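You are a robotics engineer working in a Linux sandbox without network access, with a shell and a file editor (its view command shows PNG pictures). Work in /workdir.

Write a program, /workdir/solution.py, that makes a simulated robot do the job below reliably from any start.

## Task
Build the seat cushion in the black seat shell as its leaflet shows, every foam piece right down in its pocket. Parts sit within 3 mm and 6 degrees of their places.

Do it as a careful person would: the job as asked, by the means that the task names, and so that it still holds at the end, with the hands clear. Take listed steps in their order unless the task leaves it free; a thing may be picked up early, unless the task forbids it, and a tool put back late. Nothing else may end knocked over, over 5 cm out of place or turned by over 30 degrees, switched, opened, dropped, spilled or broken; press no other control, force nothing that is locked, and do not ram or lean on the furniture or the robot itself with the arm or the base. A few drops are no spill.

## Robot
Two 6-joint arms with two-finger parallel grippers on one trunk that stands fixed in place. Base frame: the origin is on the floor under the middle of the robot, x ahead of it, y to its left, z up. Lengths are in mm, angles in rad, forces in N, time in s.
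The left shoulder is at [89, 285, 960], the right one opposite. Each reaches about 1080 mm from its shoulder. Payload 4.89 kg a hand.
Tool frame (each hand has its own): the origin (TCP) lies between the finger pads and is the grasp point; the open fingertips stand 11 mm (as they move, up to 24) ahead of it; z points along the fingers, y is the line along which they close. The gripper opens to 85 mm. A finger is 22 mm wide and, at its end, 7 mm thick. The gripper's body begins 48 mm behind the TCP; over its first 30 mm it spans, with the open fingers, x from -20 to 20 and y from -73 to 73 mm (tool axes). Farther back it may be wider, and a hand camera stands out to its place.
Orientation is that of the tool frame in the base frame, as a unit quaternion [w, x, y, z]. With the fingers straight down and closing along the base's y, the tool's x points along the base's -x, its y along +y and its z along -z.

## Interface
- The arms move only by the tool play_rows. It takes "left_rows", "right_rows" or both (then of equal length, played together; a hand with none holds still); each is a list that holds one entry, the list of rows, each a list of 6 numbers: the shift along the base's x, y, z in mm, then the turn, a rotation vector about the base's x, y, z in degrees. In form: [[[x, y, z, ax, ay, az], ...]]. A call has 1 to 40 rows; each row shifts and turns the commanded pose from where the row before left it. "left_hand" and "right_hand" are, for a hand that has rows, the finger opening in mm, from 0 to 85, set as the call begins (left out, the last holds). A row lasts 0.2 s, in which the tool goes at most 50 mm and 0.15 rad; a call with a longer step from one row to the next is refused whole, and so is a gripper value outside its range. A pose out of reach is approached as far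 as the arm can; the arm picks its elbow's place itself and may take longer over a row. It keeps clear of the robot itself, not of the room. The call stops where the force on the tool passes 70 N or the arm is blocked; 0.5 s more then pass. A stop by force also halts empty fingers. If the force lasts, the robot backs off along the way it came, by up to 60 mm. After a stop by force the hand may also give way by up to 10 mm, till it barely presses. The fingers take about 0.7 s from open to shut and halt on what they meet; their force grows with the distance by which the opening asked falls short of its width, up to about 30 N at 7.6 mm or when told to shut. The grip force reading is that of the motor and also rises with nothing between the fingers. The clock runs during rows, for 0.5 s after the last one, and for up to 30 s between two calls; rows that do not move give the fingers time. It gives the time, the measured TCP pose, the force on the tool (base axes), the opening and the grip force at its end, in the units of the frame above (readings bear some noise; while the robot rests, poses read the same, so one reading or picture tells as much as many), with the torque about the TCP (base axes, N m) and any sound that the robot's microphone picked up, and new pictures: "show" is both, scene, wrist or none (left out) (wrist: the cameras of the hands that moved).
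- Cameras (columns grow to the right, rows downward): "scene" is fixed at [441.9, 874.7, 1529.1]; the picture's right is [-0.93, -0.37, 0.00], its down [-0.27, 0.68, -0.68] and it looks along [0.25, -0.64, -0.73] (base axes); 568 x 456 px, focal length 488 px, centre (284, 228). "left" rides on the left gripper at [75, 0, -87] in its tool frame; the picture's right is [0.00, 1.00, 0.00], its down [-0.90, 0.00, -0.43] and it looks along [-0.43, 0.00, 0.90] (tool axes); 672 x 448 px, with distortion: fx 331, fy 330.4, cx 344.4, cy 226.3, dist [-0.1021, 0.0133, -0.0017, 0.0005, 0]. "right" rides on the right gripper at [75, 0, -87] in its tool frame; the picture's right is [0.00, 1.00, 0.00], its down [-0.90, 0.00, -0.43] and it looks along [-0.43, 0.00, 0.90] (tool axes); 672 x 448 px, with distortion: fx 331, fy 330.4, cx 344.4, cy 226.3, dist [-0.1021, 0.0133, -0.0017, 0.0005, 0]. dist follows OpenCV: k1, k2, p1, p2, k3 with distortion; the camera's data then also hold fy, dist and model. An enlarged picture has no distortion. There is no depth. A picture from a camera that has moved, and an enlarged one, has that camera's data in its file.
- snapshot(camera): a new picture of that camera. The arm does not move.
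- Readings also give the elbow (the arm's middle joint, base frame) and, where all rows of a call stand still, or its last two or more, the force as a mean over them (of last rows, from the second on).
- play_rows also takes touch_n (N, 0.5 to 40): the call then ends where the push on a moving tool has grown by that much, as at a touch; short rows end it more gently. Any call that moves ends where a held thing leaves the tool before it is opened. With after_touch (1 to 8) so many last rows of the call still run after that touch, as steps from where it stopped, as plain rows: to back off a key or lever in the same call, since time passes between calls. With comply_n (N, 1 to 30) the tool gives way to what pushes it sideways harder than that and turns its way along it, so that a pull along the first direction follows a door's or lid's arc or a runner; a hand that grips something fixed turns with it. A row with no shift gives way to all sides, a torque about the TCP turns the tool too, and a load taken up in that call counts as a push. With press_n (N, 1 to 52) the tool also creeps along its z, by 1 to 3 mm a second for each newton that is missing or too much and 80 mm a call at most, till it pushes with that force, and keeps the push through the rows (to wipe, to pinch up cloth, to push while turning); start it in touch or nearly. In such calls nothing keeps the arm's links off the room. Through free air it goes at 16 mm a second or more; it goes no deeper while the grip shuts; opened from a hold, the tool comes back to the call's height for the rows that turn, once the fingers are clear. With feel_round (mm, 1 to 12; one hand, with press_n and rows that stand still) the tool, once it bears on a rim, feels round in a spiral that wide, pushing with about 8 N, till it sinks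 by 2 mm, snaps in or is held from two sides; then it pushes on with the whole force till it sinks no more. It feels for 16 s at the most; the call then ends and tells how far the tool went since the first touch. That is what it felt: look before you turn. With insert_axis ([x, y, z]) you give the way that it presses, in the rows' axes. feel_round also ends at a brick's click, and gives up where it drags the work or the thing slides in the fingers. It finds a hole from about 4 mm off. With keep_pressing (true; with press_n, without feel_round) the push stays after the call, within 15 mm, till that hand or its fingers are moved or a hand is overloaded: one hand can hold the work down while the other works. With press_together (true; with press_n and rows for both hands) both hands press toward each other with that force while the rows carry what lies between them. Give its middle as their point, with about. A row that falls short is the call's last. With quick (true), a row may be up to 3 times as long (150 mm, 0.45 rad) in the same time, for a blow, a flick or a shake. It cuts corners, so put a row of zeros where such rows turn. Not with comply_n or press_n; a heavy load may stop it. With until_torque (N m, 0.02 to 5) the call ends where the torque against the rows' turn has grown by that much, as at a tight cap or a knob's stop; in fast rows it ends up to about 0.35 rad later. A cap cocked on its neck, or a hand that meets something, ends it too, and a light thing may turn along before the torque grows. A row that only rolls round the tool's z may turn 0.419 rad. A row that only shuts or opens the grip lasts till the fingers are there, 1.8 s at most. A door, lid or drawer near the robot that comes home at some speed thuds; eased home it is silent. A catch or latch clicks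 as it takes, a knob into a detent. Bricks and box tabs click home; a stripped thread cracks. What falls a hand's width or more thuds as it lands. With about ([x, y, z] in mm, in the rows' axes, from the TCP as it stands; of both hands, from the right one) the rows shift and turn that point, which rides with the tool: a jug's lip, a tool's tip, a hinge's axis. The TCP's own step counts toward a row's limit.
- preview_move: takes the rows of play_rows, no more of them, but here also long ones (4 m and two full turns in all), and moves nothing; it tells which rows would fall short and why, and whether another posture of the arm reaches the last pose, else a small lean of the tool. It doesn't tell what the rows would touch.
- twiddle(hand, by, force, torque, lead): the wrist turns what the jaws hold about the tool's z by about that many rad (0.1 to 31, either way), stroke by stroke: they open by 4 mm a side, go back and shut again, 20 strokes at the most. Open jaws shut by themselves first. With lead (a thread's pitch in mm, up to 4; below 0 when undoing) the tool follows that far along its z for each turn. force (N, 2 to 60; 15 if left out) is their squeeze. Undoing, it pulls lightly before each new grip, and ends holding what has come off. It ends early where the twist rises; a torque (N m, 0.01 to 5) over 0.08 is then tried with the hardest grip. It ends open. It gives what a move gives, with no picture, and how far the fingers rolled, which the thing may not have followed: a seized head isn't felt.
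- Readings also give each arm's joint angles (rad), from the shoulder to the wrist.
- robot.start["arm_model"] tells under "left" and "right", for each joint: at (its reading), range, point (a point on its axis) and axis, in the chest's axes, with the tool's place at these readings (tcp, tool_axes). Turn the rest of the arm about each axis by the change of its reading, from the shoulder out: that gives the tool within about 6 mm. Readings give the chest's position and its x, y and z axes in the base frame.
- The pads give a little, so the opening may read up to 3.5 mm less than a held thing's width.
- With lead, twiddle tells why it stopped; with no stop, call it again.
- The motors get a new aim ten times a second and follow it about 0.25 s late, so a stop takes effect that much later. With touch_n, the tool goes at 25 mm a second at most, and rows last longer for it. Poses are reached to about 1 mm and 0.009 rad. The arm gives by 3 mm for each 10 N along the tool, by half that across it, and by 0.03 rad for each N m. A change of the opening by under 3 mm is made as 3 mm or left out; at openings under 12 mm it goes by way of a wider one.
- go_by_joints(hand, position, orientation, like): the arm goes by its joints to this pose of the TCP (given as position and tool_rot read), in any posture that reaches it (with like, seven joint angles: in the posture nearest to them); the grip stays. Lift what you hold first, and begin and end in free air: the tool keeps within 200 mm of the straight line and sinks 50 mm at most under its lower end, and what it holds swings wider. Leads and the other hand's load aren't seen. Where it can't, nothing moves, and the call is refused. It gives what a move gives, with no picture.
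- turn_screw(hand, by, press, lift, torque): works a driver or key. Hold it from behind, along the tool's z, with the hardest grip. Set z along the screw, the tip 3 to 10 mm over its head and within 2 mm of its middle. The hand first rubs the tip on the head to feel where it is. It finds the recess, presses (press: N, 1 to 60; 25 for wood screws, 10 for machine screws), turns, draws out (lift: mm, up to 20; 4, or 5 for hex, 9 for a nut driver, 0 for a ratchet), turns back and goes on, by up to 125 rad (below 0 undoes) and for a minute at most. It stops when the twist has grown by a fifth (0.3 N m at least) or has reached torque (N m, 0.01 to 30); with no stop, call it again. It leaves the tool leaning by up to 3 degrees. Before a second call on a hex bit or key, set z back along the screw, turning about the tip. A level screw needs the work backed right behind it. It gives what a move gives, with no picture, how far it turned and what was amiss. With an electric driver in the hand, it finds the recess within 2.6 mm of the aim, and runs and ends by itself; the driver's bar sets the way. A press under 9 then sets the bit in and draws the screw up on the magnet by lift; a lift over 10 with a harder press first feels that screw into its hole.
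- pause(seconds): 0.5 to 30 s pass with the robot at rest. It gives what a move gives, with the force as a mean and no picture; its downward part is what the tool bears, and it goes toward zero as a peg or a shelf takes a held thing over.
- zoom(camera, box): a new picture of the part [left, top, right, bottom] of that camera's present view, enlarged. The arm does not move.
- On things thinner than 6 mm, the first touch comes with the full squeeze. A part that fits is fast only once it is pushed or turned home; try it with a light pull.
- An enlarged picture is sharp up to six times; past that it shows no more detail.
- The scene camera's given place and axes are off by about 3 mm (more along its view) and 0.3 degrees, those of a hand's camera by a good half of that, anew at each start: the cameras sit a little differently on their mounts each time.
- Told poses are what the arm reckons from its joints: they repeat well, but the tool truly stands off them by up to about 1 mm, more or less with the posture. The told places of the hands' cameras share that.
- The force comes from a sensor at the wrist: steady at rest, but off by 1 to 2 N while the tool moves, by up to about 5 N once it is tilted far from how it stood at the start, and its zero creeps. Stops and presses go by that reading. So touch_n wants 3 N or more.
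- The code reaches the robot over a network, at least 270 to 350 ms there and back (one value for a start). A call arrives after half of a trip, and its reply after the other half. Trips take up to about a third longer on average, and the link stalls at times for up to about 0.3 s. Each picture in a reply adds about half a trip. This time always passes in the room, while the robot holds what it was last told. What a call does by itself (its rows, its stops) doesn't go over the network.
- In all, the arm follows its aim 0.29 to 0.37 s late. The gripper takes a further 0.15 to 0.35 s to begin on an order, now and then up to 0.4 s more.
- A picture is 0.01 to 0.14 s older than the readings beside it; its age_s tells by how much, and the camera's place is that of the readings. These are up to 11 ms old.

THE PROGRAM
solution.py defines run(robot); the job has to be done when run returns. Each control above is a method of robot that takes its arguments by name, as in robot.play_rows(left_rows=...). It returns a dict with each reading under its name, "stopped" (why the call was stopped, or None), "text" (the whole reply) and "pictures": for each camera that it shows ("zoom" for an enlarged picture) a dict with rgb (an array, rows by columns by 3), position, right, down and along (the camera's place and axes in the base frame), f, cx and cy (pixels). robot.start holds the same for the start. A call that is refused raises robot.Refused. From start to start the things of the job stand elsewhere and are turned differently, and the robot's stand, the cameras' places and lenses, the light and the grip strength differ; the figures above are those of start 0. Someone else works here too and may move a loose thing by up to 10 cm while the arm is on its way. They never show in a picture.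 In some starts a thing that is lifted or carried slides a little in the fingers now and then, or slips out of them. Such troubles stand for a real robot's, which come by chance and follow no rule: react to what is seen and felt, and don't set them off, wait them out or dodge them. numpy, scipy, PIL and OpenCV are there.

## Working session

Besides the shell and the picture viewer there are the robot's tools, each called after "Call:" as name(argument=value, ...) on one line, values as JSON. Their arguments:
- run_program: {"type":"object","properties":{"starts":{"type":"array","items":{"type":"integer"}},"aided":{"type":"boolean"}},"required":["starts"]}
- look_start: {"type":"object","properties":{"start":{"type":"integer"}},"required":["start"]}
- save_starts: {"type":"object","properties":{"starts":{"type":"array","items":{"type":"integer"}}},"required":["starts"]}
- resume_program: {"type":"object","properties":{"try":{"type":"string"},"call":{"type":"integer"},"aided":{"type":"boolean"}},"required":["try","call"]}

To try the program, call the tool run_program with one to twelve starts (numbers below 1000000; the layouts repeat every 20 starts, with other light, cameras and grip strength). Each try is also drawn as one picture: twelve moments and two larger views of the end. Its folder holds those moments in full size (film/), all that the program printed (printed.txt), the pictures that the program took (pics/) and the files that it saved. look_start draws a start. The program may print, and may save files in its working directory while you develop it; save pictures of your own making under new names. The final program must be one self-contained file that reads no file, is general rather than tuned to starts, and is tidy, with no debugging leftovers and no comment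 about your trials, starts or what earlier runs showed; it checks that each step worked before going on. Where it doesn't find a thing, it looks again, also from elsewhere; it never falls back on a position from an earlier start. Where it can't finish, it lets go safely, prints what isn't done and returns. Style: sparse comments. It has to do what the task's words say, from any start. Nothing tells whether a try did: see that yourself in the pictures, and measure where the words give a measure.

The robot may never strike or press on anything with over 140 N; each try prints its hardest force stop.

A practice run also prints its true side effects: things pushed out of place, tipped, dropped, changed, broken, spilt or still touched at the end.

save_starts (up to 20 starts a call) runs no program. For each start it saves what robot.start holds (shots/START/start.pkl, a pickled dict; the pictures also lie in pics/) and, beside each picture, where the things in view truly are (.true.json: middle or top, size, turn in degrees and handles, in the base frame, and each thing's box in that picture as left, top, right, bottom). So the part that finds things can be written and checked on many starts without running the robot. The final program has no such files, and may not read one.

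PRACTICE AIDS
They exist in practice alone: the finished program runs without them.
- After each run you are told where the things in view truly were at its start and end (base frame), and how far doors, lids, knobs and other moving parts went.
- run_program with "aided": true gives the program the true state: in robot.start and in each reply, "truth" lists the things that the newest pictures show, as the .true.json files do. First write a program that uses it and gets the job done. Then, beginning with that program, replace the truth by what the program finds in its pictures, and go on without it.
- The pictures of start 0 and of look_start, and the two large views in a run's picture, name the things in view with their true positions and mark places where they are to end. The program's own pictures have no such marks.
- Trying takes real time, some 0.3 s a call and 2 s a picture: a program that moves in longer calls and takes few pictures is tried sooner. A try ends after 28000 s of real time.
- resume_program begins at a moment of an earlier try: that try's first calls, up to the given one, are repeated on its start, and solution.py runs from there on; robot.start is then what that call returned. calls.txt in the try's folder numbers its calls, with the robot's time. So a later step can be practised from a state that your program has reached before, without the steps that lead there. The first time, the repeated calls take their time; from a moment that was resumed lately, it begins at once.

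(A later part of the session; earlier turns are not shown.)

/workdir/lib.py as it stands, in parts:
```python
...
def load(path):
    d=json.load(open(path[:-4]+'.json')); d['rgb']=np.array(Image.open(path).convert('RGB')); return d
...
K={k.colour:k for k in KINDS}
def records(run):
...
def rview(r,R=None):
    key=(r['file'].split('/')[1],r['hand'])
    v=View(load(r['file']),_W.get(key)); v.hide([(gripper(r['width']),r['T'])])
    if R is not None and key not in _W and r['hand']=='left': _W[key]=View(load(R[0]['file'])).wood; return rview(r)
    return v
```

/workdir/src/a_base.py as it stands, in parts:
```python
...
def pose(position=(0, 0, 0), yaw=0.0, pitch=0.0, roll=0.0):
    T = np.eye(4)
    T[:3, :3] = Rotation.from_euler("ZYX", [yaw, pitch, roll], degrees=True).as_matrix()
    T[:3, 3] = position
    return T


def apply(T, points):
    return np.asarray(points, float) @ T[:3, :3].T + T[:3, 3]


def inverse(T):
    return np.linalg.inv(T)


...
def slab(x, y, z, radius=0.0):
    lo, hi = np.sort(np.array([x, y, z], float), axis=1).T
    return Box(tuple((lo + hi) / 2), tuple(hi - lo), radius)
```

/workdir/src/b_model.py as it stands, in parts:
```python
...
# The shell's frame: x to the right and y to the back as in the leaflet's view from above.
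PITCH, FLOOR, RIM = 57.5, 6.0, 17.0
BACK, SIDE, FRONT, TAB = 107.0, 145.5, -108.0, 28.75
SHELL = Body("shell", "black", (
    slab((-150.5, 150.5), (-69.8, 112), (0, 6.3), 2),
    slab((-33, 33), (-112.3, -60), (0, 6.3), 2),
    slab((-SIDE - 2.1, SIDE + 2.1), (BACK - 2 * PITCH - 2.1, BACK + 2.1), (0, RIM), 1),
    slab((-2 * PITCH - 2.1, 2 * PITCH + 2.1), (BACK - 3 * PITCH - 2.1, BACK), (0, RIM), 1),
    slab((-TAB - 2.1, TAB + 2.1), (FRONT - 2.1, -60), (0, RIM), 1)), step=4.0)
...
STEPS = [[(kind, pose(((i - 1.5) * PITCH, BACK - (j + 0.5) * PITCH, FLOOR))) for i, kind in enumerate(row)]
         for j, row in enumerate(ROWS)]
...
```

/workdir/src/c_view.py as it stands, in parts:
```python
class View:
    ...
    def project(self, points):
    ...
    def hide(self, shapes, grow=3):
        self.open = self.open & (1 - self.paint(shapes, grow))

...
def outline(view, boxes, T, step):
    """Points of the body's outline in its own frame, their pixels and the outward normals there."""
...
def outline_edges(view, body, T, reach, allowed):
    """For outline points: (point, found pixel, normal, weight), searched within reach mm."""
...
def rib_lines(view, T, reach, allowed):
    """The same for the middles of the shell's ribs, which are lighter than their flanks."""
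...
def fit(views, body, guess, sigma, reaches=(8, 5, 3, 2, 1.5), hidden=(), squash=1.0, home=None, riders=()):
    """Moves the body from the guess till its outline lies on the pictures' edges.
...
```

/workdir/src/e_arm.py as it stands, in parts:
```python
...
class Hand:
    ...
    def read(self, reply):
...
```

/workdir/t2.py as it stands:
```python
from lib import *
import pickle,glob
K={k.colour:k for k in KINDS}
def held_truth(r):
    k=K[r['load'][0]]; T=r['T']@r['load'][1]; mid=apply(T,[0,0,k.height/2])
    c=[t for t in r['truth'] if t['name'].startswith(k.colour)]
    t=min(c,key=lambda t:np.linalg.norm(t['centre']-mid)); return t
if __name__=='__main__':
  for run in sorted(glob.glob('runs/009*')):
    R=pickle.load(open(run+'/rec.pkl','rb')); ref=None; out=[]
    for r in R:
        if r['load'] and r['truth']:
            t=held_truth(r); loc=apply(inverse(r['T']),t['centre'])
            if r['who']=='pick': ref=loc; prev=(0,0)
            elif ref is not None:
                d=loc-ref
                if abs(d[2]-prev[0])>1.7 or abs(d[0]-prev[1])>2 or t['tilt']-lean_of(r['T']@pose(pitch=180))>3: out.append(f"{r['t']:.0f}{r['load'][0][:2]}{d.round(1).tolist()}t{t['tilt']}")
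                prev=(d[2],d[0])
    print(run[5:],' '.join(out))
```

View /workdir/view/g.png

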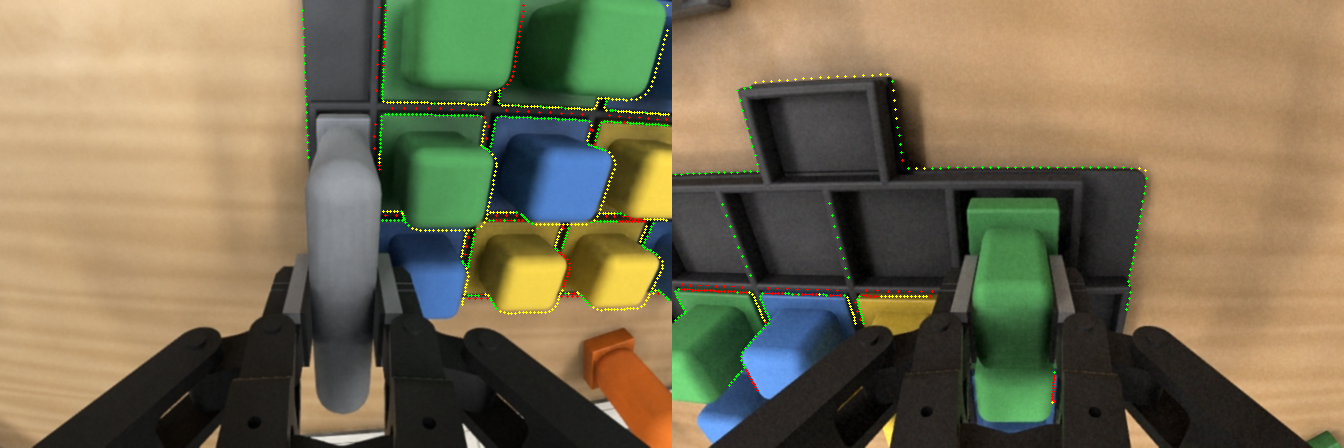

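```bash
cd /workdir; cat > t10.py <<'EOF'
from t2 import *
P=[]
for run in sorted(glob.glob('runs/009*')):
    R=pickle.load(open(run+'/rec.pkl','rb')); tr=R[-1]['truth']+R[-2]['truth']; s=[t for t in tr if 'shell' in t['name']][0]; S=pose(s['centre'],s['yaw'])
    row=[]
    for k,p in sum(STEPS,[]):
        t=min([t for t in tr if t['name'].startswith(k.colour)],key=lambda t:np.hypot(*(apply(S,p[:3,3])-t['centre'])[:2])); row.append(apply(inverse(S),t['centre'])[:2])
    P.append(row)
P=np.array(P); print(P.mean(0).T); print(P.std(0).T); print(np.abs(P-[p[:2,3] for k,p in sum(STEPS,[])]).max((1,2)))
EOF
python t10.py; cat shellba.py | head -50
```

```text
[[ -86.82  -28.93   28.79   87.02  -87.05  -29.     28.73   86.78  -86.88  -28.81   28.92   86.65 -130.88  130.95   -0.04]
 [  78.95   79.05   78.97   79.01   20.97   21.24   20.92   21.02  -36.67  -36.9   -36.96  -37.05   49.84   49.9   -87.27]]
[[0.39 0.53 0.5  0.39 0.37 0.34 0.23 0.28 0.47 0.55 0.53 0.38 0.54 0.13 0.57]
 [0.59 0.42 0.52 0.55 0.63 0.36 0.55 0.62 0.5  0.44 0.46 0.46 0.78 0.76 0.43]]
[1.25 0.75 1.94 1.39 1.39 1.74 1.42 0.75 1.25 1.29 1.81 2.25]
from lib import *
import lib, copy
from scipy.optimize import least_squares
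data=[]
runs=(('004_start18',18),('006_start19',19),('006_start6',6),('006_start3',3))
for si,(run,st) in enumerate(runs):
    T0=[T for b,T in true_things(st) if b is SHELL][0]
    for f in sorted(glob.glob(f'runs/{run}/pics/*.png'))[3:]:
        if st==18 and not f.endswith(('002_zoom.png','004_zoom.png','003_left.png')): continue
        if st!=18 and 'left' not in f: continue
        v=View(load(f))
        if 'zoom' not in f: v.open[270:,:240]=0; v.open[270:,445:]=0; v.open[420:]=0
        oth=[(b.boxes,T) for b,T in true_things(st) if b is not SHELL]; v.hide(oth,6)
        F=fit([v],SHELL,T0,[5,5,3,.5,.5,3])
        if F.count>60: data.append((si,v,F.T,T0))
names='pitch back side front tab W2 pb pf tw tf wall floor py'.split()
p0=np.array([57.6,107,145.4,-106,28.8,151,112,-71,34,-112,2,5,57.6])
def mk(p):
    P,B,S,Fr,Tb,W2,pb,pf,tw,tf,w,fl,PY=p
    return Body('s','black',(slab((-W2,W2),(pf,pb),(0,fl),2),slab((-tw,tw),(tf,-60),(0,fl),2),slab((-S-w,S+w),(B-2*PY-w,B+w),(0,17),1),slab((-2*P-w,2*P+w),(B-3*PY-w,B),(0,17),1),slab((-Tb-w,Tb+w),(Fr-w,-60),(0,17),1)),step=4.)
p=p0.copy(); obs=[]
for si,v,T,T0 in data:
    P,q,n,w=outline_edges(v,SHELL,T,3.,v.open); k=w>.5
    # plate corners have a larger radius than the model
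    k&=~((abs(P[:,0])>143)&((P[:,1]<-63)|(P[:,1]>104))&(P[:,2]<6))
    P2,q2,n2,w2=rib_lines(v,T,2.,v.open); k2=w2>.4
    obs.append((q[k],n[k],P2[k2],q2[k2],n2[k2]))
N=len(data); print(N)
def res(z,split=False):
    p=z[:13]; body=mk(p); r=[(p-p0)/3]; cam=z[13:37].reshape(4,6); sp=z[37:49].reshape(4,3); per=z[49:].reshape(N,6)
    r+=[(cam/[1.7,1.7,1.7,.17,.17,.17]).ravel(),(per/[.3,.3,.3,.05,.05,.05]).ravel(),(sp/.4).ravel()]; out=[]
    for k,((si,v,T,T0),(q,n,P2,q2,n2)) in enumerate(zip(data,obs)):
        u=copy.copy(v); c=cam[si]+per[k]; u.eye=v.eye+c[:3]@v.axes; u.axes=cv2.Rodrigues(np.radians(c[3:]))[0]@v.axes
        TT=T0@pose([*sp[si,:2],0],sp[si,2]); px=outline(u,body.boxes,TT,2.); j=np.linalg.norm(q[:,None]-px[1],axis=2).argmin(1)
        Q=P2.copy(); Q[:,0]*=p[0]/PITCH; Q[:,1]=p[1]+(Q[:,1]-BACK)*p[12]/PITCH
        a,b=((q-px[1][j])*px[2][j]).sum(1),((q2-u.project(apply(TT,Q)))*n2).sum(1); r+=[a,b]; out.append((np.median(abs(a)),len(a),np.median(abs(b)),len(b),np.median(b)))
    return out if split else np.concatenate(r)
z=np.r_[p0,np.zeros(36+6*N)]
for it in range(4):
    e=res(z); J=np.stack([(res(z+d)-e)/.02 for d in np.eye(len(z))*.02],1); w=1/(1+(e/.7)**2); w[:len(z)]=1
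    z=z-np.linalg.solve(J.T@(J*w[:,None]),J.T@(w*e))
print(dict(zip(names,z[:13].round(2).tolist()))); print(z[13:37].reshape(4,6)); print(z[37:49].reshape(4,3)); print(np.array(res(z,True))[::2])
```

```bash
cd /workdir; python - <<'EOF'
s=open('src/b_model.py').read()
s=s.replace("PITCH, FLOOR, RIM = 57.5,","PITCH, FLOOR, RIM = 58.0,").replace("107.0, 145.5, -108.0, 28.75","108.0, 146.0, -108.0, 29.0")
open('src/b_model.py','w').write(s)
EOF
cat > t11.py <<'EOF'
from lib import *
obs=[]
for run in sorted(glob.glob('runs/009*')):
    R=records(run)
    for r in [R[0]]+[r for r in R if r['who']=='insert' and len(r['seated'])<2][:3]:
        v=rview(r,R); hid=[(K[c].boxes,p) for c,p in R[8]['loose']]+[(K[c].boxes,R[8]['shell']@p) for c,p in r['seated']]+([(K[r['load'][0]].boxes,r['T']@r['load'][1])] if r['load'] else [])
        v.hide(hid,5); F=fit([v],SHELL,R[8]['shell'],[5,5,5,.3,.3,3]); T=F.T
        P,q,n,w=outline_edges(v,SHELL,T,3.,v.open); k=(w>.5)&~((abs(P[:,0])>143)&((P[:,1]<-63)|(P[:,1]>104))&(P[:,2]<6))
        P2,q2,n2,w2=rib_lines(v,T,2.,v.open); k2=w2>.4; obs.append([v,T,q[k],n[k],P2[k2],q2[k2],n2[k2]])
names='W2 pb pf tw tf wall floor ribz rim'.split(); p=np.array([151,112,-70,33,-112,2,6,16.5,17]); p0=p.copy()
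def res(p,o,d):
    v,T,q,n,P2,q2,n2=o; W2,pb,pf,tw,tf,w,fl,rz,rim=p; TT=T@pose(d[:3],*d[3:]); P=PITCH
    boxes=(slab((-W2,W2),(pf,pb),(0,fl),2),slab((-tw,tw),(tf,-60),(0,fl),2),slab((-SIDE-w,SIDE+w),(BACK-2*P-w,BACK+w),(0,rim),1),slab((-2*P-w,2*P+w),(BACK-3*P-w,BACK),(0,rim),1),slab((-TAB-w,TAB+w),(FRONT-w,-60),(0,rim),1))
    px=outline(v,boxes,TT,2.); j=np.linalg.norm(q[:,None]-px[1],axis=2).argmin(1); Q=P2.copy(); Q[:,2]=rz
    return np.r_[((q-px[1][j])*px[2][j]).sum(1),((q2-v.project(apply(TT,Q)))*n2).sum(1),d[4:]*8]
D=np.zeros((len(obs),6))
for it in range(3):
    N=9+6*len(obs); H=np.zeros((N,N)); g=np.zeros(N); H[:9,:9]=np.diag([1]*8+[1e4]); g[:9]=H[:9,:9]@(p-p0); med=[]
    for i,o in enumerate(obs):
        e=res(p,o,D[i]); J=np.stack([(res(p+d[:9],o,D[i]+d[9:])-e)/.05 for d in np.eye(15)*.05],1); w=1/(1+(e/.7)**2); ix=np.r_[0:9,9+6*i:15+6*i]
        H[np.ix_(ix,ix)]+=J.T@(J*w[:,None]); g[ix]+=J.T@(w*e); med.append(np.median(abs(e)))
    x=-np.linalg.solve(H+1e-3*np.eye(N),g); p=p+x[:9]; D+=x[9:].reshape(-1,6); print(np.mean(med),dict(zip(names,p.round(2).tolist())))
print(np.array([o[1][2,3] for o in obs]).reshape(-1,4).mean(0)+D[:,2].reshape(-1,4).mean(0))
EOF
python t11.py
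```

```text
0.31070350240876227 {'W2': 150.95, 'pb': 112.09, 'pf': -69.63, 'tw': 32.98, 'tf': -111.62, 'wall': 2.07, 'floor': 6.3, 'ribz': 15.7, 'rim': 17.0}
0.22982705019534566 {'W2': 150.85, 'pb': 112.2, 'pf': -69.58, 'tw': 32.91, 'tf': -111.57, 'wall': 2.08, 'floor': 6.43, 'ribz': 15.48, 'rim': 17.0}
0.22554486920850858 {'W2': 150.79, 'pb': 112.25, 'pf': -69.58, 'tw': 32.95, 'tf': -111.57, 'wall': 2.11, 'floor': 6.62, 'ribz': 15.47, 'rim': 17.0}
[739.08 738.69 738.66 738.93]
```

```bash
cd /workdir && ls && wc -l src/*.py && cat build.sh devhead.py && cat src/a_base.py src/b_model.py
```

```text
__pycache__
build.sh
col.py
dev.py
devhead.py
exp1.py
grid.py
leaf.py
lib.py
mont.py
picat.py
pics
runs
shape.py
shellba.py
shots
solution.py
src
start0
summ.py
t1.py
t10.py
t11.py
t2.py
t3.py
t4.py
t5.py
t6.py
t7.py
t8.py
t9.py
tfind.py
tplan.py
tr.py
view
xlib.py
   77 src/a_base.py
   87 src/b_model.py
  285 src/c_view.py
  119 src/d_find.py
  142 src/e_arm.py
  109 src/f_bench.py
   89 src/g_plan.py
  355 src/h_job.py
 1263 total
#!/bin/bash
cd /workdir
if [ "$1" = final ]; then cat src/*.py | grep -v '#dev$' > solution.py; else cat src/*.py devhead.py $1 > solution.py; fi
python -m py_compile solution.py && wc -l solution.py
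import time as _time
_LOG = open('log.txt', 'w')
np.set_printoptions(precision=2, suppress=True, linewidth=200)
def log(*a): print(*a, file=_LOG, flush=True)
def vec(T): return np.r_[T[:3, 3], Rotation.from_matrix(T[:3, :3]).as_rotvec(degrees=True)]
import pickle as _pickle, sys as _sys
_REC = []
def record(self, view):
    h = self.hand
    truth = h.reply.get('truth')
    who = _sys._getframe(2).f_code.co_name
    _REC.append(dict(t=h.reply['time_s'], hand=h.name, T=h.T.copy(), width=h.width, who=who, eye=view.eye, truth=truth,
                     load=self.load and (self.load.kind.colour, self.load.grip.copy()),
                     shell=self.bench and self.bench.shell.copy(), seated=self.bench and [(k.colour, p) for k, p in self.bench.seated],
                     loose=self.bench and [(p.kind.colour, p.T.copy()) for p in self.bench.loose]))
    _pickle.dump(_REC, open('rec.pkl', 'wb'))
    log('  pic', h.name, h.reply['time_s'], who, h.aim)
_log = log
def log(*a):
    _log(*[x.split(';')[0].replace('the force on the tool changed by as much as was asked', 'touch') if isinstance(x, str) else (round(float(x), 2) if isinstance(x, (float, np.floating)) else x) for x in a])
"""Builds the seat cushion: three rows of foam cells, two hip guides, the knee pommel.

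Parts and shell are found by fitting their outlines in the hand cameras' pictures.
A pose is a 4 x 4 matrix in mm. A part's frame has its origin under the middle of
its foot, z up and y across the faces that the fingers take.
"""
import functools
import itertools
from dataclasses import dataclass

import cv2
import numpy as np
from scipy.spatial.transform import Rotation

HANDS = ("left", "right")
UP = np.array([0.0, 0.0, 1.0])


def pose(position=(0, 0, 0), yaw=0.0, pitch=0.0, roll=0.0):
    T = np.eye(4)
    T[:3, :3] = Rotation.from_euler("ZYX", [yaw, pitch, roll], degrees=True).as_matrix()
    T[:3, 3] = position
    return T


def apply(T, points):
    return np.asarray(points, float) @ T[:3, :3].T + T[:3, 3]


def inverse(T):
    return np.linalg.inv(T)


def shifted(T, by):
    T = T.copy()
    T[:3, 3] += by
    return T


def yaw_of(T):
    """Heading of a frame, taken from its y axis so that a pitch doesn't matter."""
    return np.degrees(np.arctan2(-T[0, 1], T[1, 1]))


def lean_of(T):
    return np.degrees(np.arccos(np.clip(T[2, 2], -1, 1)))


def wrap(angle, period=360.0):
    return (angle + period / 2) % period - period / 2


def gap(A, B):
    return np.hypot(*(A[:2, 3] - B[:2, 3]))


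@dataclass(frozen=True)
class Box:
    """A box with rounded edges."""
    middle: tuple
    size: tuple
    radius: float = 0.0

    def corners(self, inset=0.0):
        signs = np.array(list(itertools.product((-1, 1), repeat=3)))
        return self.middle + signs * (np.array(self.size) / 2 - inset)

    def distance(self, points):
        q = np.abs(points - self.middle) - (np.array(self.size) / 2 - self.radius)
        return np.linalg.norm(np.maximum(q, 0), axis=-1) + np.minimum(q.max(-1), 0) - self.radius


def slab(x, y, z, radius=0.0):
    lo, hi = np.sort(np.array([x, y, z], float), axis=1).T
    return Box(tuple((lo + hi) / 2), tuple(hi - lo), radius)


@dataclass(frozen=True, eq=False)
class Body:
    name: str
    colour: str
    boxes: tuple
    grip: float = 0.0   # height of the TCP over the foot
    turns: int = 1      # how many ways round it is the same
    step: float = 1.5

    @property
    def height(self):
        return max(b.middle[2] + b.size[2] / 2 for b in self.boxes)

    @property
    def thickness(self):
        return self.boxes[1].size[1]


def foam(name, colour, foot, block, height, radius, grip, turns):
    boxes = (Box((0, 0, 7), (*foot, 14), 2), Box((0, 0, height / 2), (*block, height), radius))
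    return Body(name, colour, boxes, grip, turns)


YELLOW = foam("yellow cell", "yellow", (52, 52), (36, 36), 44, 7, 44, 4)
BLUE = foam("blue cell", "blue", (52, 52), (36, 36), 50, 7, 44, 4)
GREEN = foam("green cell", "green", (52, 52), (36, 36), 56, 7, 45, 4)
GUIDE = foam("hip guide", "grey", (110, 24), (104, 22), 82, 10, 75, 2)
POMMEL = foam("knee pommel", "orange", (52, 36), (46, 32), 85, 14, 74, 2)
KINDS = (YELLOW, BLUE, GREEN, GUIDE, POMMEL)

# The shell's frame: x to the right and y to the back as in the leaflet's view from above.
PITCH, FLOOR, RIM = 58.0, 6.0, 17.0
BACK, SIDE, FRONT, TAB = 108.0, 146.0, -108.0, 29.0
SHELL = Body("shell", "black", (
    slab((-150.5, 150.5), (-69.8, 112), (0, 6.3), 2),
    slab((-33, 33), (-112.3, -60), (0, 6.3), 2),
    slab((-SIDE - 2.1, SIDE + 2.1), (BACK - 2 * PITCH - 2.1, BACK + 2.1), (0, RIM), 1),
    slab((-2 * PITCH - 2.1, 2 * PITCH + 2.1), (BACK - 3 * PITCH - 2.1, BACK), (0, RIM), 1),
    slab((-TAB - 2.1, TAB + 2.1), (FRONT - 2.1, -60), (0, RIM), 1)), step=4.0)

# The leaflet's steps, each a list of (part, its place in the shell's frame).
ROWS = ((BLUE, YELLOW, YELLOW, BLUE), (GREEN, YELLOW, BLUE, GREEN), (GREEN, BLUE, GREEN, GREEN))
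STEPS = [[(kind, pose(((i - 1.5) * PITCH, BACK - (j + 0.5) * PITCH, FLOOR))) for i, kind in enumerate(row)]
         for j, row in enumerate(ROWS)]
STEPS.append([(GUIDE, pose((side * (SIDE + 2 * PITCH) / 2, BACK - PITCH, FLOOR), 90)) for side in (-1, 1)])
STEPS.append([(POMMEL, pose((0, (BACK - 3 * PITCH + FRONT) / 2, FLOOR)))])


@functools.lru_cache(maxsize=None)
def sunk(kind):
    """What shows of a part that stands in its pocket."""
    foot, block = kind.boxes
    boxes = (Box((0, 0, 12), (*foot.size[:2], 4), 2), block)
    return Body(kind.name, kind.colour, boxes, kind.grip, kind.turns)


def ribs():
    runs = []
    for i, j in itertools.product(range(-2, 3), range(3)):
        runs.append(((i * PITCH, BACK - j * PITCH), (i * PITCH, BACK - (j + 1) * PITCH)))
    for i, j in itertools.product(range(-2, 2), range(1, 3)):
        runs.append(((i * PITCH, BACK - j * PITCH), ((i + 1) * PITCH, BACK - j * PITCH)))
    points, along = [], []
    for a, b in np.array(runs):
        for share in np.linspace(0.14, 0.86, 8):
            points.append([*(a + share * (b - a)), RIM - 0.5])
            along.append([*(b - a) / PITCH, 0])
    return np.array(points), np.array(along)


RIB_POINTS, RIB_ALONG = ribs()

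# The leaflet's stand: the sheet leans back along its own z.
LEAFLET = Body("leaflet", "white", (slab((0, 2), (-211, 211), (0, 300)),), step=9.0)
LEAFLET_LEAN = 30.5
LEAFLET_STAND = (slab((0, 170), (-211, 211), (0, 300)),)

# A hue is log(red / green), log(blue / green). Each colour has a hue relative to the wood's,
# a tolerance and a range of lightness relative to the wood's.
WOOD = (0.23, -0.35)
COLOURS = {"wood": ((0, 0), 0.19, -1, 9), "black": ((-0.19, 0.31), 0.2, -1, 0.78),
           "grey": ((-0.19, 0.31), 0.18, 0.45, 1.75), "white": ((-0.19, 0.29), 0.17, 1.0, 9),
           "yellow": ((-0.03, -0.68), 0.27, 0.17, 9), "blue": ((-0.62, 0.72), 0.27, 0.14, 9),
           "green": ((-0.79, -0.24), 0.33, 0.14, 9), "orange": ((0.47, -0.6), 0.26, 0.14, 9)}
EDGE_NOISE = 1.0
```

```bash
cd /workdir && cat src/c_view.py src/d_find.py
```

```text
class View:
    """A picture with its camera, its colours taken relative to the bench's wood."""

    def __init__(self, picture, wood=None):
        self.rgb = cv2.GaussianBlur(picture["rgb"].astype(np.float32), (0, 0), 0.7)
        self.height, self.width = self.rgb.shape[:2]
        self.eye = np.array(picture["position"], float)
        self.axes = np.array([picture[k] for k in ("right", "down", "along")], float)
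        self.focal = np.array([picture["f"], picture.get("fy", picture["f"])])
        self.centre = np.array([picture["cx"], picture["cy"]]) - 0.5
        self.dist = np.array(picture.get("dist", np.zeros(5)), float)
        self.open = np.ones(self.rgb.shape[:2], np.uint8)
        self.masks = {}
        soft = cv2.GaussianBlur(self.rgb, (0, 0), 0.7) + 3
        chroma = np.log(soft[..., ::2] / soft[..., 1:2])
        self.wood = self.wood_colour(soft, chroma, wood)
        self.chroma = chroma - np.log(self.wood[::2] / self.wood[1])
        self.light = soft[..., 1] / self.wood[1]

    @staticmethod
    def wood_colour(soft, chroma, hint):
        soft, chroma = soft[::3, ::3].reshape(-1, 3), chroma[::3, ::3].reshape(-1, 2)
        middle = np.array(WOOD if hint is None else np.log(hint[::2] / hint[1]))
        for radius in (0.17, 0.12, 0.09) if hint is None else (0.09,):
            near = (np.linalg.norm(chroma - middle, axis=1) < radius) & (soft[:, 1] > 45)
            if near.sum() < 200:
                return np.exp([middle[0], 0, middle[1]]) * 100
            middle = np.median(chroma[near], axis=0)
        return np.exp([middle[0], 0, middle[1]]) * np.median(soft[near, 1])

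    def flat(self, points):
        local = (np.asarray(points, float) - self.eye) @ self.axes.T
        return local[..., :2] / np.maximum(local[..., 2:], 1e-3)

    def project(self, points):
        xy = self.flat(points)
        k1, k2, p1, p2, k3 = self.dist
        x, y = xy[..., 0], xy[..., 1]
        r2 = np.minimum(x * x + y * y, 2.5)
        g = 1 + r2 * (k1 + r2 * (k2 + r2 * k3))
        skew = np.stack([2 * p1 * x * y + p2 * (r2 + 2 * x * x), 2 * p2 * x * y + p1 * (r2 + 2 * y * y)], -1)
        bent = xy * g[..., None] + np.clip(skew, -0.05, 0.05)
        return np.clip(bent * self.focal + self.centre, -5000, 5000)

    def ground(self, pixel, z):
        xy = (np.array(pixel, float) - self.centre) / self.focal
        x, y = cv2.undistortPoints(xy.reshape(1, 1, 2), np.eye(3), self.dist)[0, 0]
        ray = np.array([x, y, 1.0]) @ self.axes
        return self.eye + ray * (z - self.eye[2]) / min(ray[2], -0.02)

    def scale(self, point):
        """Pixels to the mm at that point."""
        return self.focal[0] / max((point - self.eye) @ self.axes[2], 20.0)

    @staticmethod
    def sample(image, pixels):
        pixels = np.asarray(pixels, np.float32)
        if pixels.ndim == 2:
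            return View.sample(image, pixels[None])[0]
        return cv2.remap(image, pixels[..., 0], pixels[..., 1], cv2.INTER_LINEAR)

    def mask(self, colour):
        """How much each pixel looks like that colour, from 0 to 1."""
        if colour not in self.masks:
            hue, tolerance, darkest, lightest = COLOURS[colour]
            hue = np.array(hue, np.float32)
            vivid = np.clip(self.chroma @ hue / (hue @ hue + 1e-9), 0.85, 1.5) if hue @ hue > 0.3 else 1.0
            off = np.hypot(self.chroma[..., 0] - vivid * hue[0], self.chroma[..., 1] - vivid * hue[1])
            m = np.clip(0.5 + (tolerance - off) / 0.12, 0, 1)
            if colour == "black":
                m = np.maximum(m, self.light < 0.17)
            m = m * np.clip(0.5 + np.minimum(self.light - darkest, lightest - self.light) / 0.14, 0, 1)
            self.masks[colour] = m.astype(np.float32)
        return self.masks[colour]

    def paint(self, shapes, grow=0):
        """The pixels covered by these (boxes, pose) pairs."""
        image = np.zeros((self.height, self.width), np.uint8)
        for boxes, T in shapes:
            for box in boxes:
                rim = apply(T, box_outline(self, box, T))
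                if ((rim - self.eye) @ self.axes[2]).min() > 5:
                    cv2.fillPoly(image, [np.round(self.project(subdivide(rim, 10.0)[0]) * 8).astype(np.int32)], 1, shift=3)
        return cv2.dilate(image, np.ones((2 * grow + 1,) * 2, np.uint8)) if grow else image

    def hide(self, shapes, grow=3):
        self.open = self.open & (1 - self.paint(shapes, grow))

    def visible(self, pixels, allowed=None):
        allowed = self.open if allowed is None else allowed
        u, v = np.round(pixels).astype(int).T
        inside = (u > 2) & (v > 2) & (u < self.width - 3) & (v < self.height - 3)
        return inside & (allowed[v.clip(0, self.height - 1), u.clip(0, self.width - 1)] > 0)


def box_outline(view, box, T):
    """The polygon, in the body's frame, along which the box's outline is seen."""
    points = box.corners(box.radius)
    if box.radius:
        ray = apply(inverse(T), view.eye) - points
        far = np.linalg.norm(ray, axis=1, keepdims=True)
        ray /= far
        u = np.cross(ray, [0.36, 0.48, 0.8])
        u /= np.linalg.norm(u, axis=1, keepdims=True)
        angles = np.linspace(0, 2 * np.pi, 28 if box.radius > 3 else 8, endpoint=False)[:, None, None]
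        lift = np.minimum(box.radius / far, 0.9)
        ring = np.sqrt(1 - lift ** 2) * (np.cos(angles) * u + np.sin(angles) * np.cross(ray, u)) + lift * ray
        points = (points + box.radius * ring).reshape(-1, 3)
    flat = np.clip(view.flat(apply(T, points)), -50, 50).astype(np.float32)
    return points[cv2.convexHull(flat, returnPoints=False)[:, 0]]


def subdivide(polygon, step):
    """Evenly spaced points (and the corners, for coarse steps) on a polygon, with its direction there."""
    closed = np.vstack([polygon, polygon[:1]])
    sides = np.diff(closed, axis=0)
    lengths = np.linalg.norm(sides, axis=1) + 1e-9
    ends = np.concatenate([[0], np.cumsum(lengths)])
    at = np.arange(step / 2, ends[-1], step)
    if step >= 10:
        at = np.sort(np.concatenate([at, ends[:-1]]))
    k = np.clip(np.searchsorted(ends, at, "right") - 1, 0, len(sides) - 1)
    along = sides[k] / lengths[k, None]
    return closed[k] + along * (at - ends[k])[:, None], along


def outline(view, boxes, T, step):
    """Points of the body's outline in its own frame, their pixels and the outward normals there."""
    rims = [box_outline(view, box, T) for box in boxes]
    flats = [view.flat(apply(T, rim)) for rim in rims]
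    points, along = [], []
    for i, rim in enumerate(rims):
        p, a = subdivide(rim, step)
        xy = view.flat(apply(T, p))
        keep = np.ones(len(p), bool)
        for other in flats[:i] + flats[i + 1:]:
            side = np.roll(other, -1, 0) - other
            side /= np.linalg.norm(side, axis=1, keepdims=True) + 1e-12
            rel = xy[:, None] - other
            keep &= (side[:, 0] * rel[..., 1] - side[:, 1] * rel[..., 0]).min(1) < -0.15 / view.focal[0]
        points.append(p[keep])
        along.append(a[keep])
    return with_normals(view, T, np.vstack(points), np.vstack(along))


def with_normals(view, T, points, along):
    pixels = view.project(apply(T, points))
    tangent = view.project(apply(T, points + 0.5 * along)) - pixels
    tangent /= np.linalg.norm(tangent, axis=1, keepdims=True) + 1e-9
    return points, pixels, np.stack([tangent[:, 1], -tangent[:, 0]], 1)


def peak(score, offsets):
    """Where each row is highest, to a fraction of a step, and how high."""
    rows = np.arange(len(score))
    k = score[:, 1:-1].argmax(1) + 1
    a, b, c = score[rows, k - 1], score[rows, k], score[rows, k + 1]
    fraction = np.clip(0.5 * (c - a) / np.maximum(2 * b - a - c, 1e-6), -0.5, 0.5)
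    return offsets[k] + fraction * (offsets[1] - offsets[0]), k


def outline_edges(view, body, T, reach, allowed):
    """For outline points: (point, found pixel, normal, weight), searched within reach mm."""
    scale = view.scale(T[:3, 3])
    points, pixels, normals = outline(view, body.boxes, T, float(np.clip(3.5 / scale, body.step, 9.0)))
    seen = view.visible(pixels, allowed)
    points, pixels, normals = points[seen], pixels[seen], normals[seen]
    if not len(points):
        return points, pixels, normals, np.zeros(0)
    span = max(reach * scale, 2.0)
    offsets = np.arange(-np.ceil(span) - 4, np.ceil(span) + 4.1, 0.5)
    probes = pixels[:, None] + offsets[:, None] * normals[:, None]
    rgb, inside = view.sample(view.rgb, probes), view.sample(view.mask(body.colour), probes)
    outside = view.sample(view.mask("wood"), probes) if body in (SHELL, LEAFLET) else 1 - inside
    inner = (inside[:, 1:-15] + inside[:, 4:-12]) / 2
    outer = (outside[:, 15:-1] + outside[:, 12:-4]) / 2
    slope = np.linalg.norm(rgb[:, 9:-7] - rgb[:, 7:-9], axis=2)
    offsets, step = offsets[8:-8], inner * outer
    gate = np.minimum(1, 2 * cv2.dilate(step, np.ones((1, 3))))
    at, k = peak(slope * gate * np.exp(-0.3 * (offsets / span) ** 2), offsets)
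    found = pixels + at[:, None] * normals
    rows = np.arange(len(k))
    weight = (step[rows, k] > 0.3) * np.clip(slope[rows, k] / 5 - 0.3, 0, 1) * view.visible(found, allowed)
    return points, found, normals, weight


def rib_lines(view, T, reach, allowed):
    """The same for the middles of the shell's ribs, which are lighter than their flanks."""
    seen = view.visible(view.project(apply(T, RIB_POINTS)), allowed)
    points, along = RIB_POINTS[seen], RIB_ALONG[seen]
    if len(points) < 4:
        return points[:0], np.zeros((0, 2)), np.zeros((0, 2)), np.zeros(0)
    across = np.cross(along, UP)
    offsets = np.arange(-np.ceil(reach) - 3, np.ceil(reach) + 3.1, 0.25)
    strip = points[:, None] + offsets[:, None] * across[:, None]
    level = np.log(view.rgb.mean(2) + 8)
    profile = np.mean([view.sample(level, view.project(apply(T, strip + d * along[:, None])))
                       for d in np.linspace(-2.5, 2.5, 7)], axis=0)
    rise = profile[:, 7:-17] - profile[:, 1:-23]
    fall = profile[:, 17:-7] - profile[:, 23:-1]
    score = np.sqrt(np.maximum(rise, 0) * np.maximum(fall, 0))
    at, k = peak(score, offsets[12:-12])
    middles = points + at[:, None] * across
    dark = np.ones(len(points), bool)
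    for d in (-3, 0, 3):
        pixels = view.project(apply(T, middles + d * across))
        dark &= (view.sample(view.mask("black"), pixels) > 0.5) & view.visible(pixels, allowed)
    normals = with_normals(view, T, points, along)[2]
    weight = dark * np.clip(score[np.arange(len(k)), k] / 0.08 - 0.3, 0, 1) * 0.6
    return points, view.project(apply(T, middles)), normals, weight


@dataclass
class Fit:
    T: np.ndarray
    share: float        # of the outline in view that lies on edges
    count: int
    spread: np.ndarray  # standard errors along and about the body's axes


def rider_edges(view, riders, T, reach, allowed):
    """Edges of the parts that stand in the shell, in the shell's frame, and the pixels that they leave open."""
    groups = []
    for kind, place in sorted(riders, key=lambda r: np.hypot(*(apply(T, r[1][:3, 3]) - view.eye)[:2])):
        if reach <= 3:
            points, found, normals, weight = outline_edges(view, sunk(kind), T @ place, reach, allowed)
            groups.append((view, apply(place, points), found, normals, 0.25 * weight))
        allowed = allowed & (1 - view.paint([(sunk(kind).boxes, T @ place)], 1))
    return groups, allowed


def fit(views, body, guess, sigma, reaches=(8, 5, 3, 2, 1.5), hidden=(), squash=1.0, home=None, riders=()):
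    """Moves the body from the guess till its outline lies on the pictures' edges.

    sigma says how far it may stray from home (the guess, if not given) along and about its axes.
    """
    sigma = np.array(sigma, float) * np.repeat([1, np.pi / 180], 3)
    free = np.flatnonzero(sigma)
    home = guess if home is None else home
    pivot = np.array([0, 0, body.grip])
    S = np.diag([1, squash, 1, 1])

    def place(x):
        D = np.eye(4)
        D[:3, :3] = cv2.Rodrigues(x[3:])[0]
        D[:3, 3] = x[:3] + pivot - D[:3, :3] @ pivot
        return home @ D

    start = inverse(home) @ guess
    x = np.concatenate([apply(start, pivot) - pivot, Rotation.from_matrix(start[:3, :3]).as_rotvec()])
    allowed = [v.open & (1 - v.paint(hidden, 2)) if len(hidden) else v.open for v in views]
    spread = np.full(6, np.inf)
    for reach in reaches:
        T = place(x) @ S
        groups = []
        for view, free_pixels in zip(views, allowed):
            more, free_pixels = rider_edges(view, riders, T, reach, free_pixels)
            groups += more + [(view, *outline_edges(view, body, T, reach, free_pixels))]
            if body is SHELL and reach <= 3 and view.scale(T[:3, 3]) > 0.9:
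                groups.append((view, *rib_lines(view, T, reach, free_pixels)))
        weight = np.concatenate([g[4] for g in groups])
        if weight.sum() < 6:
            return Fit(place(x), 0.0, 0, spread)
        pixel = np.concatenate([np.full(len(g[4]), g[0].scale(T[:3, 3])) for g in groups])

        def errors(x):
            T = place(x) @ S
            return np.concatenate([((v.project(apply(T, p)) - q) * n).sum(1) for v, p, q, n, _ in groups])

        e = errors(x)
        nudges = np.diag(np.repeat([0.05, 0.001], 3))[free]
        J = np.stack([(errors(x + d) - e) / d.sum() for d in nudges], 1)
        soft = np.maximum(0.7, 0.3 * reach * pixel)
        move = np.zeros(len(free))
        for _ in range(4):
            w = weight / (1 + ((e + J @ move) / soft) ** 2) ** 2 / EDGE_NOISE ** 2
            H = J.T @ (J * w[:, None]) + np.diag(sigma[free] ** -2)
            move = -np.linalg.solve(H, J.T @ (w * e) + x[free] / sigma[free] ** 2)
        x[free] += move
        spread = np.zeros(6)
        spread[free] = np.sqrt(np.diag(np.linalg.inv(H)))
    good = (weight > 0.1) & (np.abs(e + J @ move) < np.maximum(1.0, 0.6 * pixel))
    return Fit(place(x), float(good.mean()), int(good.sum()), spread * np.repeat([1, 180 / np.pi], 3))


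def plan_map(views, evidence, z, cell):
    """The views' evidence laid out on the level plane at z, over the room ahead of the robot."""
    xs, ys = np.arange(150, 1250, cell), np.arange(-650, 950, cell)
    grid = np.stack([*np.meshgrid(xs, ys), np.full((len(ys), len(xs)), z)], -1)
    total, count = np.zeros((2, len(ys), len(xs)), np.float32)
    for view, image in zip(views, evidence):
        pixels = view.project(grid)
        total += view.sample(image * view.open, pixels)
        count += view.sample(view.open.astype(np.float32), pixels)
    return total / np.sqrt(np.maximum(count, 1)), xs, ys


def find_shell(views, levels):
    """The shell's rough pose from its dark patch on the bench, and how well that matches."""
    cell, half = 6.0, 35
    evidence = [v.mask("black") - v.mask("wood") for v in views]
    span = np.arange(-half, half + 1) * cell
    patch = np.stack([*np.meshgrid(span, span), np.full((len(span),) * 2, 3.0)], -1)
    templates = {}
    for yaw in range(0, 360, 5):
        off = np.min([box.distance(apply(pose(yaw=-yaw), patch)) for box in SHELL.boxes[:2]], axis=0)
        inside, ring = (off < 0) * np.where(off > -25, 1, 0.3), (off > 0) & (off < 25)
        templates[yaw] = (inside / inside.sum() - ring / ring.sum()).astype(np.float32) / 2
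    best = (-1, None)
    for z in levels:
        plan, xs, ys = plan_map(views, evidence, z + 10, cell)
        for yaw, template in templates.items():
            _, score, _, (u, v) = cv2.minMaxLoc(cv2.matchTemplate(plan, template, cv2.TM_CCORR))
            if score > best[0]:
                best = (score, pose((xs[u + half], ys[v + half], z), yaw))
    return best[1], best[0]


def find_leaflet(views, shell):
    """The pose of the leaflet's sheet, which stands behind the shell, or None."""
    edge = [(y, 0) for y in np.linspace(-195, 195, 14)]
    inner = [(y, 9) for y, _ in edge] + [(s * 203, h) for s in (-1, 1) for h in np.linspace(15, 280, 9)]
    outer = [(y, -12) for y, _ in edge] + [(s * 222, h) for s in (-1, 1) for h in np.linspace(15, 280, 9)]
    inner, outer = (np.array([(0, y, h) for y, h in p]) for p in (inner, outer))
    whites = [cv2.blur(v.mask("white"), (3, 3)) * v.open for v in views]
    best = (0.0, shifted(pose(shell[:3, 3]), [280, 0, 0]))
    for span, cell, turns in ((np.array([220, 300]), 10, range(-20, 21, 4)), (np.array([15, 15]), 3, range(-3, 4))):
        around = best[1]
        xs, ys = (np.arange(-s, s + 1, cell) for s in span)
        spots = np.stack(np.meshgrid(xs, ys, 0), -1).reshape(-1, 3) + around[:3, 3]
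        for turn in turns:
            T = pose(yaw=yaw_of(around) + turn, pitch=LEAFLET_LEAN)
            score = 0
            for view, white in zip(views, whites):
                a, b = (view.project(spots[:, None] + apply(T, p)) for p in (inner, outer))
                seen = view.sample(view.open, b)
                score = score + (seen * view.sample(white, a) * (1 - view.sample(white, b))).mean(1)
            if score.max() > best[0]:
                best = (score.max(), shifted(T, spots[score.argmax()]))
    return best[1] if best[0] > 0.7 else None


def cover(view, body, T):
    """Of the body's patch in the picture: the share in view, and of that the shares of its colour and of wood."""
    points, pixels, normals = outline(view, body.boxes, T, 7.0)
    middle = view.project(apply(T, [0, 0, 0.45 * body.height]))
    pixels = np.vstack([middle + k * (pixels - middle) for k in (0.2, 0.45, 0.65, 0.82)])
    seen = view.visible(pixels)
    if not seen.any():
        return 0.0, 0.0, 0.0
    return (seen.mean(), *(float(view.sample(view.mask(c), pixels[seen]).mean()) for c in (body.colour, "wood")))


def match(view, evidence, body, seed, attitudes, radius):
    """Tries the body in each attitude round a pixel; gives (contrast along the outline, pose), best first."""
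    found = []
    for A in attitudes:
        middle = apply(A, [0, 0, 0.45 * body.height])
        T = shifted(A, view.ground(seed, middle[2]) - middle)
        scale = view.scale(T[:3, 3])
        _, pixels, normals = outline(view, body.boxes, T, 8.0)
        span = np.linspace(-radius, radius, 2 * int(radius / 3) + 1) * scale
        shifts = np.stack(np.meshgrid(span, span), -1).reshape(-1, 1, 2)
        step = max(3.5 * scale, 2.0) * normals
        score = (view.sample(evidence, shifts + pixels - step) - view.sample(evidence, shifts + pixels + step)).mean(1)
        k = score.argmax()
        found.append((score[k], shifted(A, view.ground(seed + shifts[k, 0], middle[2]) - middle)))
    return sorted(found, key=lambda f: -f[0])


def patches(view, body, left, level, near, within):
    """Middles of the thickest patches in the picture left, each of which the caller may rub out."""
    for _ in range(14):
        depth = cv2.distanceTransform(np.pad((left > 0.5).astype(np.uint8), 1), cv2.DIST_L2, 3)[1:-1, 1:-1]
        tops = np.argwhere((depth == cv2.dilate(depth, np.ones((7, 7)))) & (depth >= 3))
        for v, u in tops[np.argsort(-depth[tuple(tops.T)])][:300]:
            spot = view.ground((u, v), level + body.height / 2)
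            if np.hypot(*(spot - near)[:2]) < within and 6 < depth[v, u] / view.scale(spot) < 50:
                yield np.array([u, v], float)
                cv2.circle(left, (int(u), int(v)), int(depth[v, u] * 1.3 + 2), 0, -1)
                break
        else:
            return


def find_standing(view, body, level, near, within, known=()):
    """Poses of the parts of this kind that stand upright on the bench in this picture."""
    evidence = view.mask(body.colour) * view.open
    left = evidence * (1 - view.paint(known, 4))
    yaws = np.arange(0, 360 / body.turns, 12 if body is GUIDE else 15)
    attitudes = [pose((0, 0, level), yaw) for yaw in yaws]
    found = []
    for seed in patches(view, body, left, level, near, within):
        score, T = match(view, evidence, body, seed, attitudes, 48 if body is GUIDE else 21)[0]
        if score < 0.4:
            continue
        result = fit([view], body, T, (20, 20, 1.5, 0, 0, 20), reaches=(10, 7, 5, 3, 2))
        seen, filled, _ = cover(view, body, result.T)
        if result.share > 0.66 and seen > 0.7 and filled > 0.85 and all(gap(result.T, F) > 22 for F in found):
            found.append(result.T)
            left *= 1 - view.paint([(body.boxes, result.T)], 3)
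    return found
```

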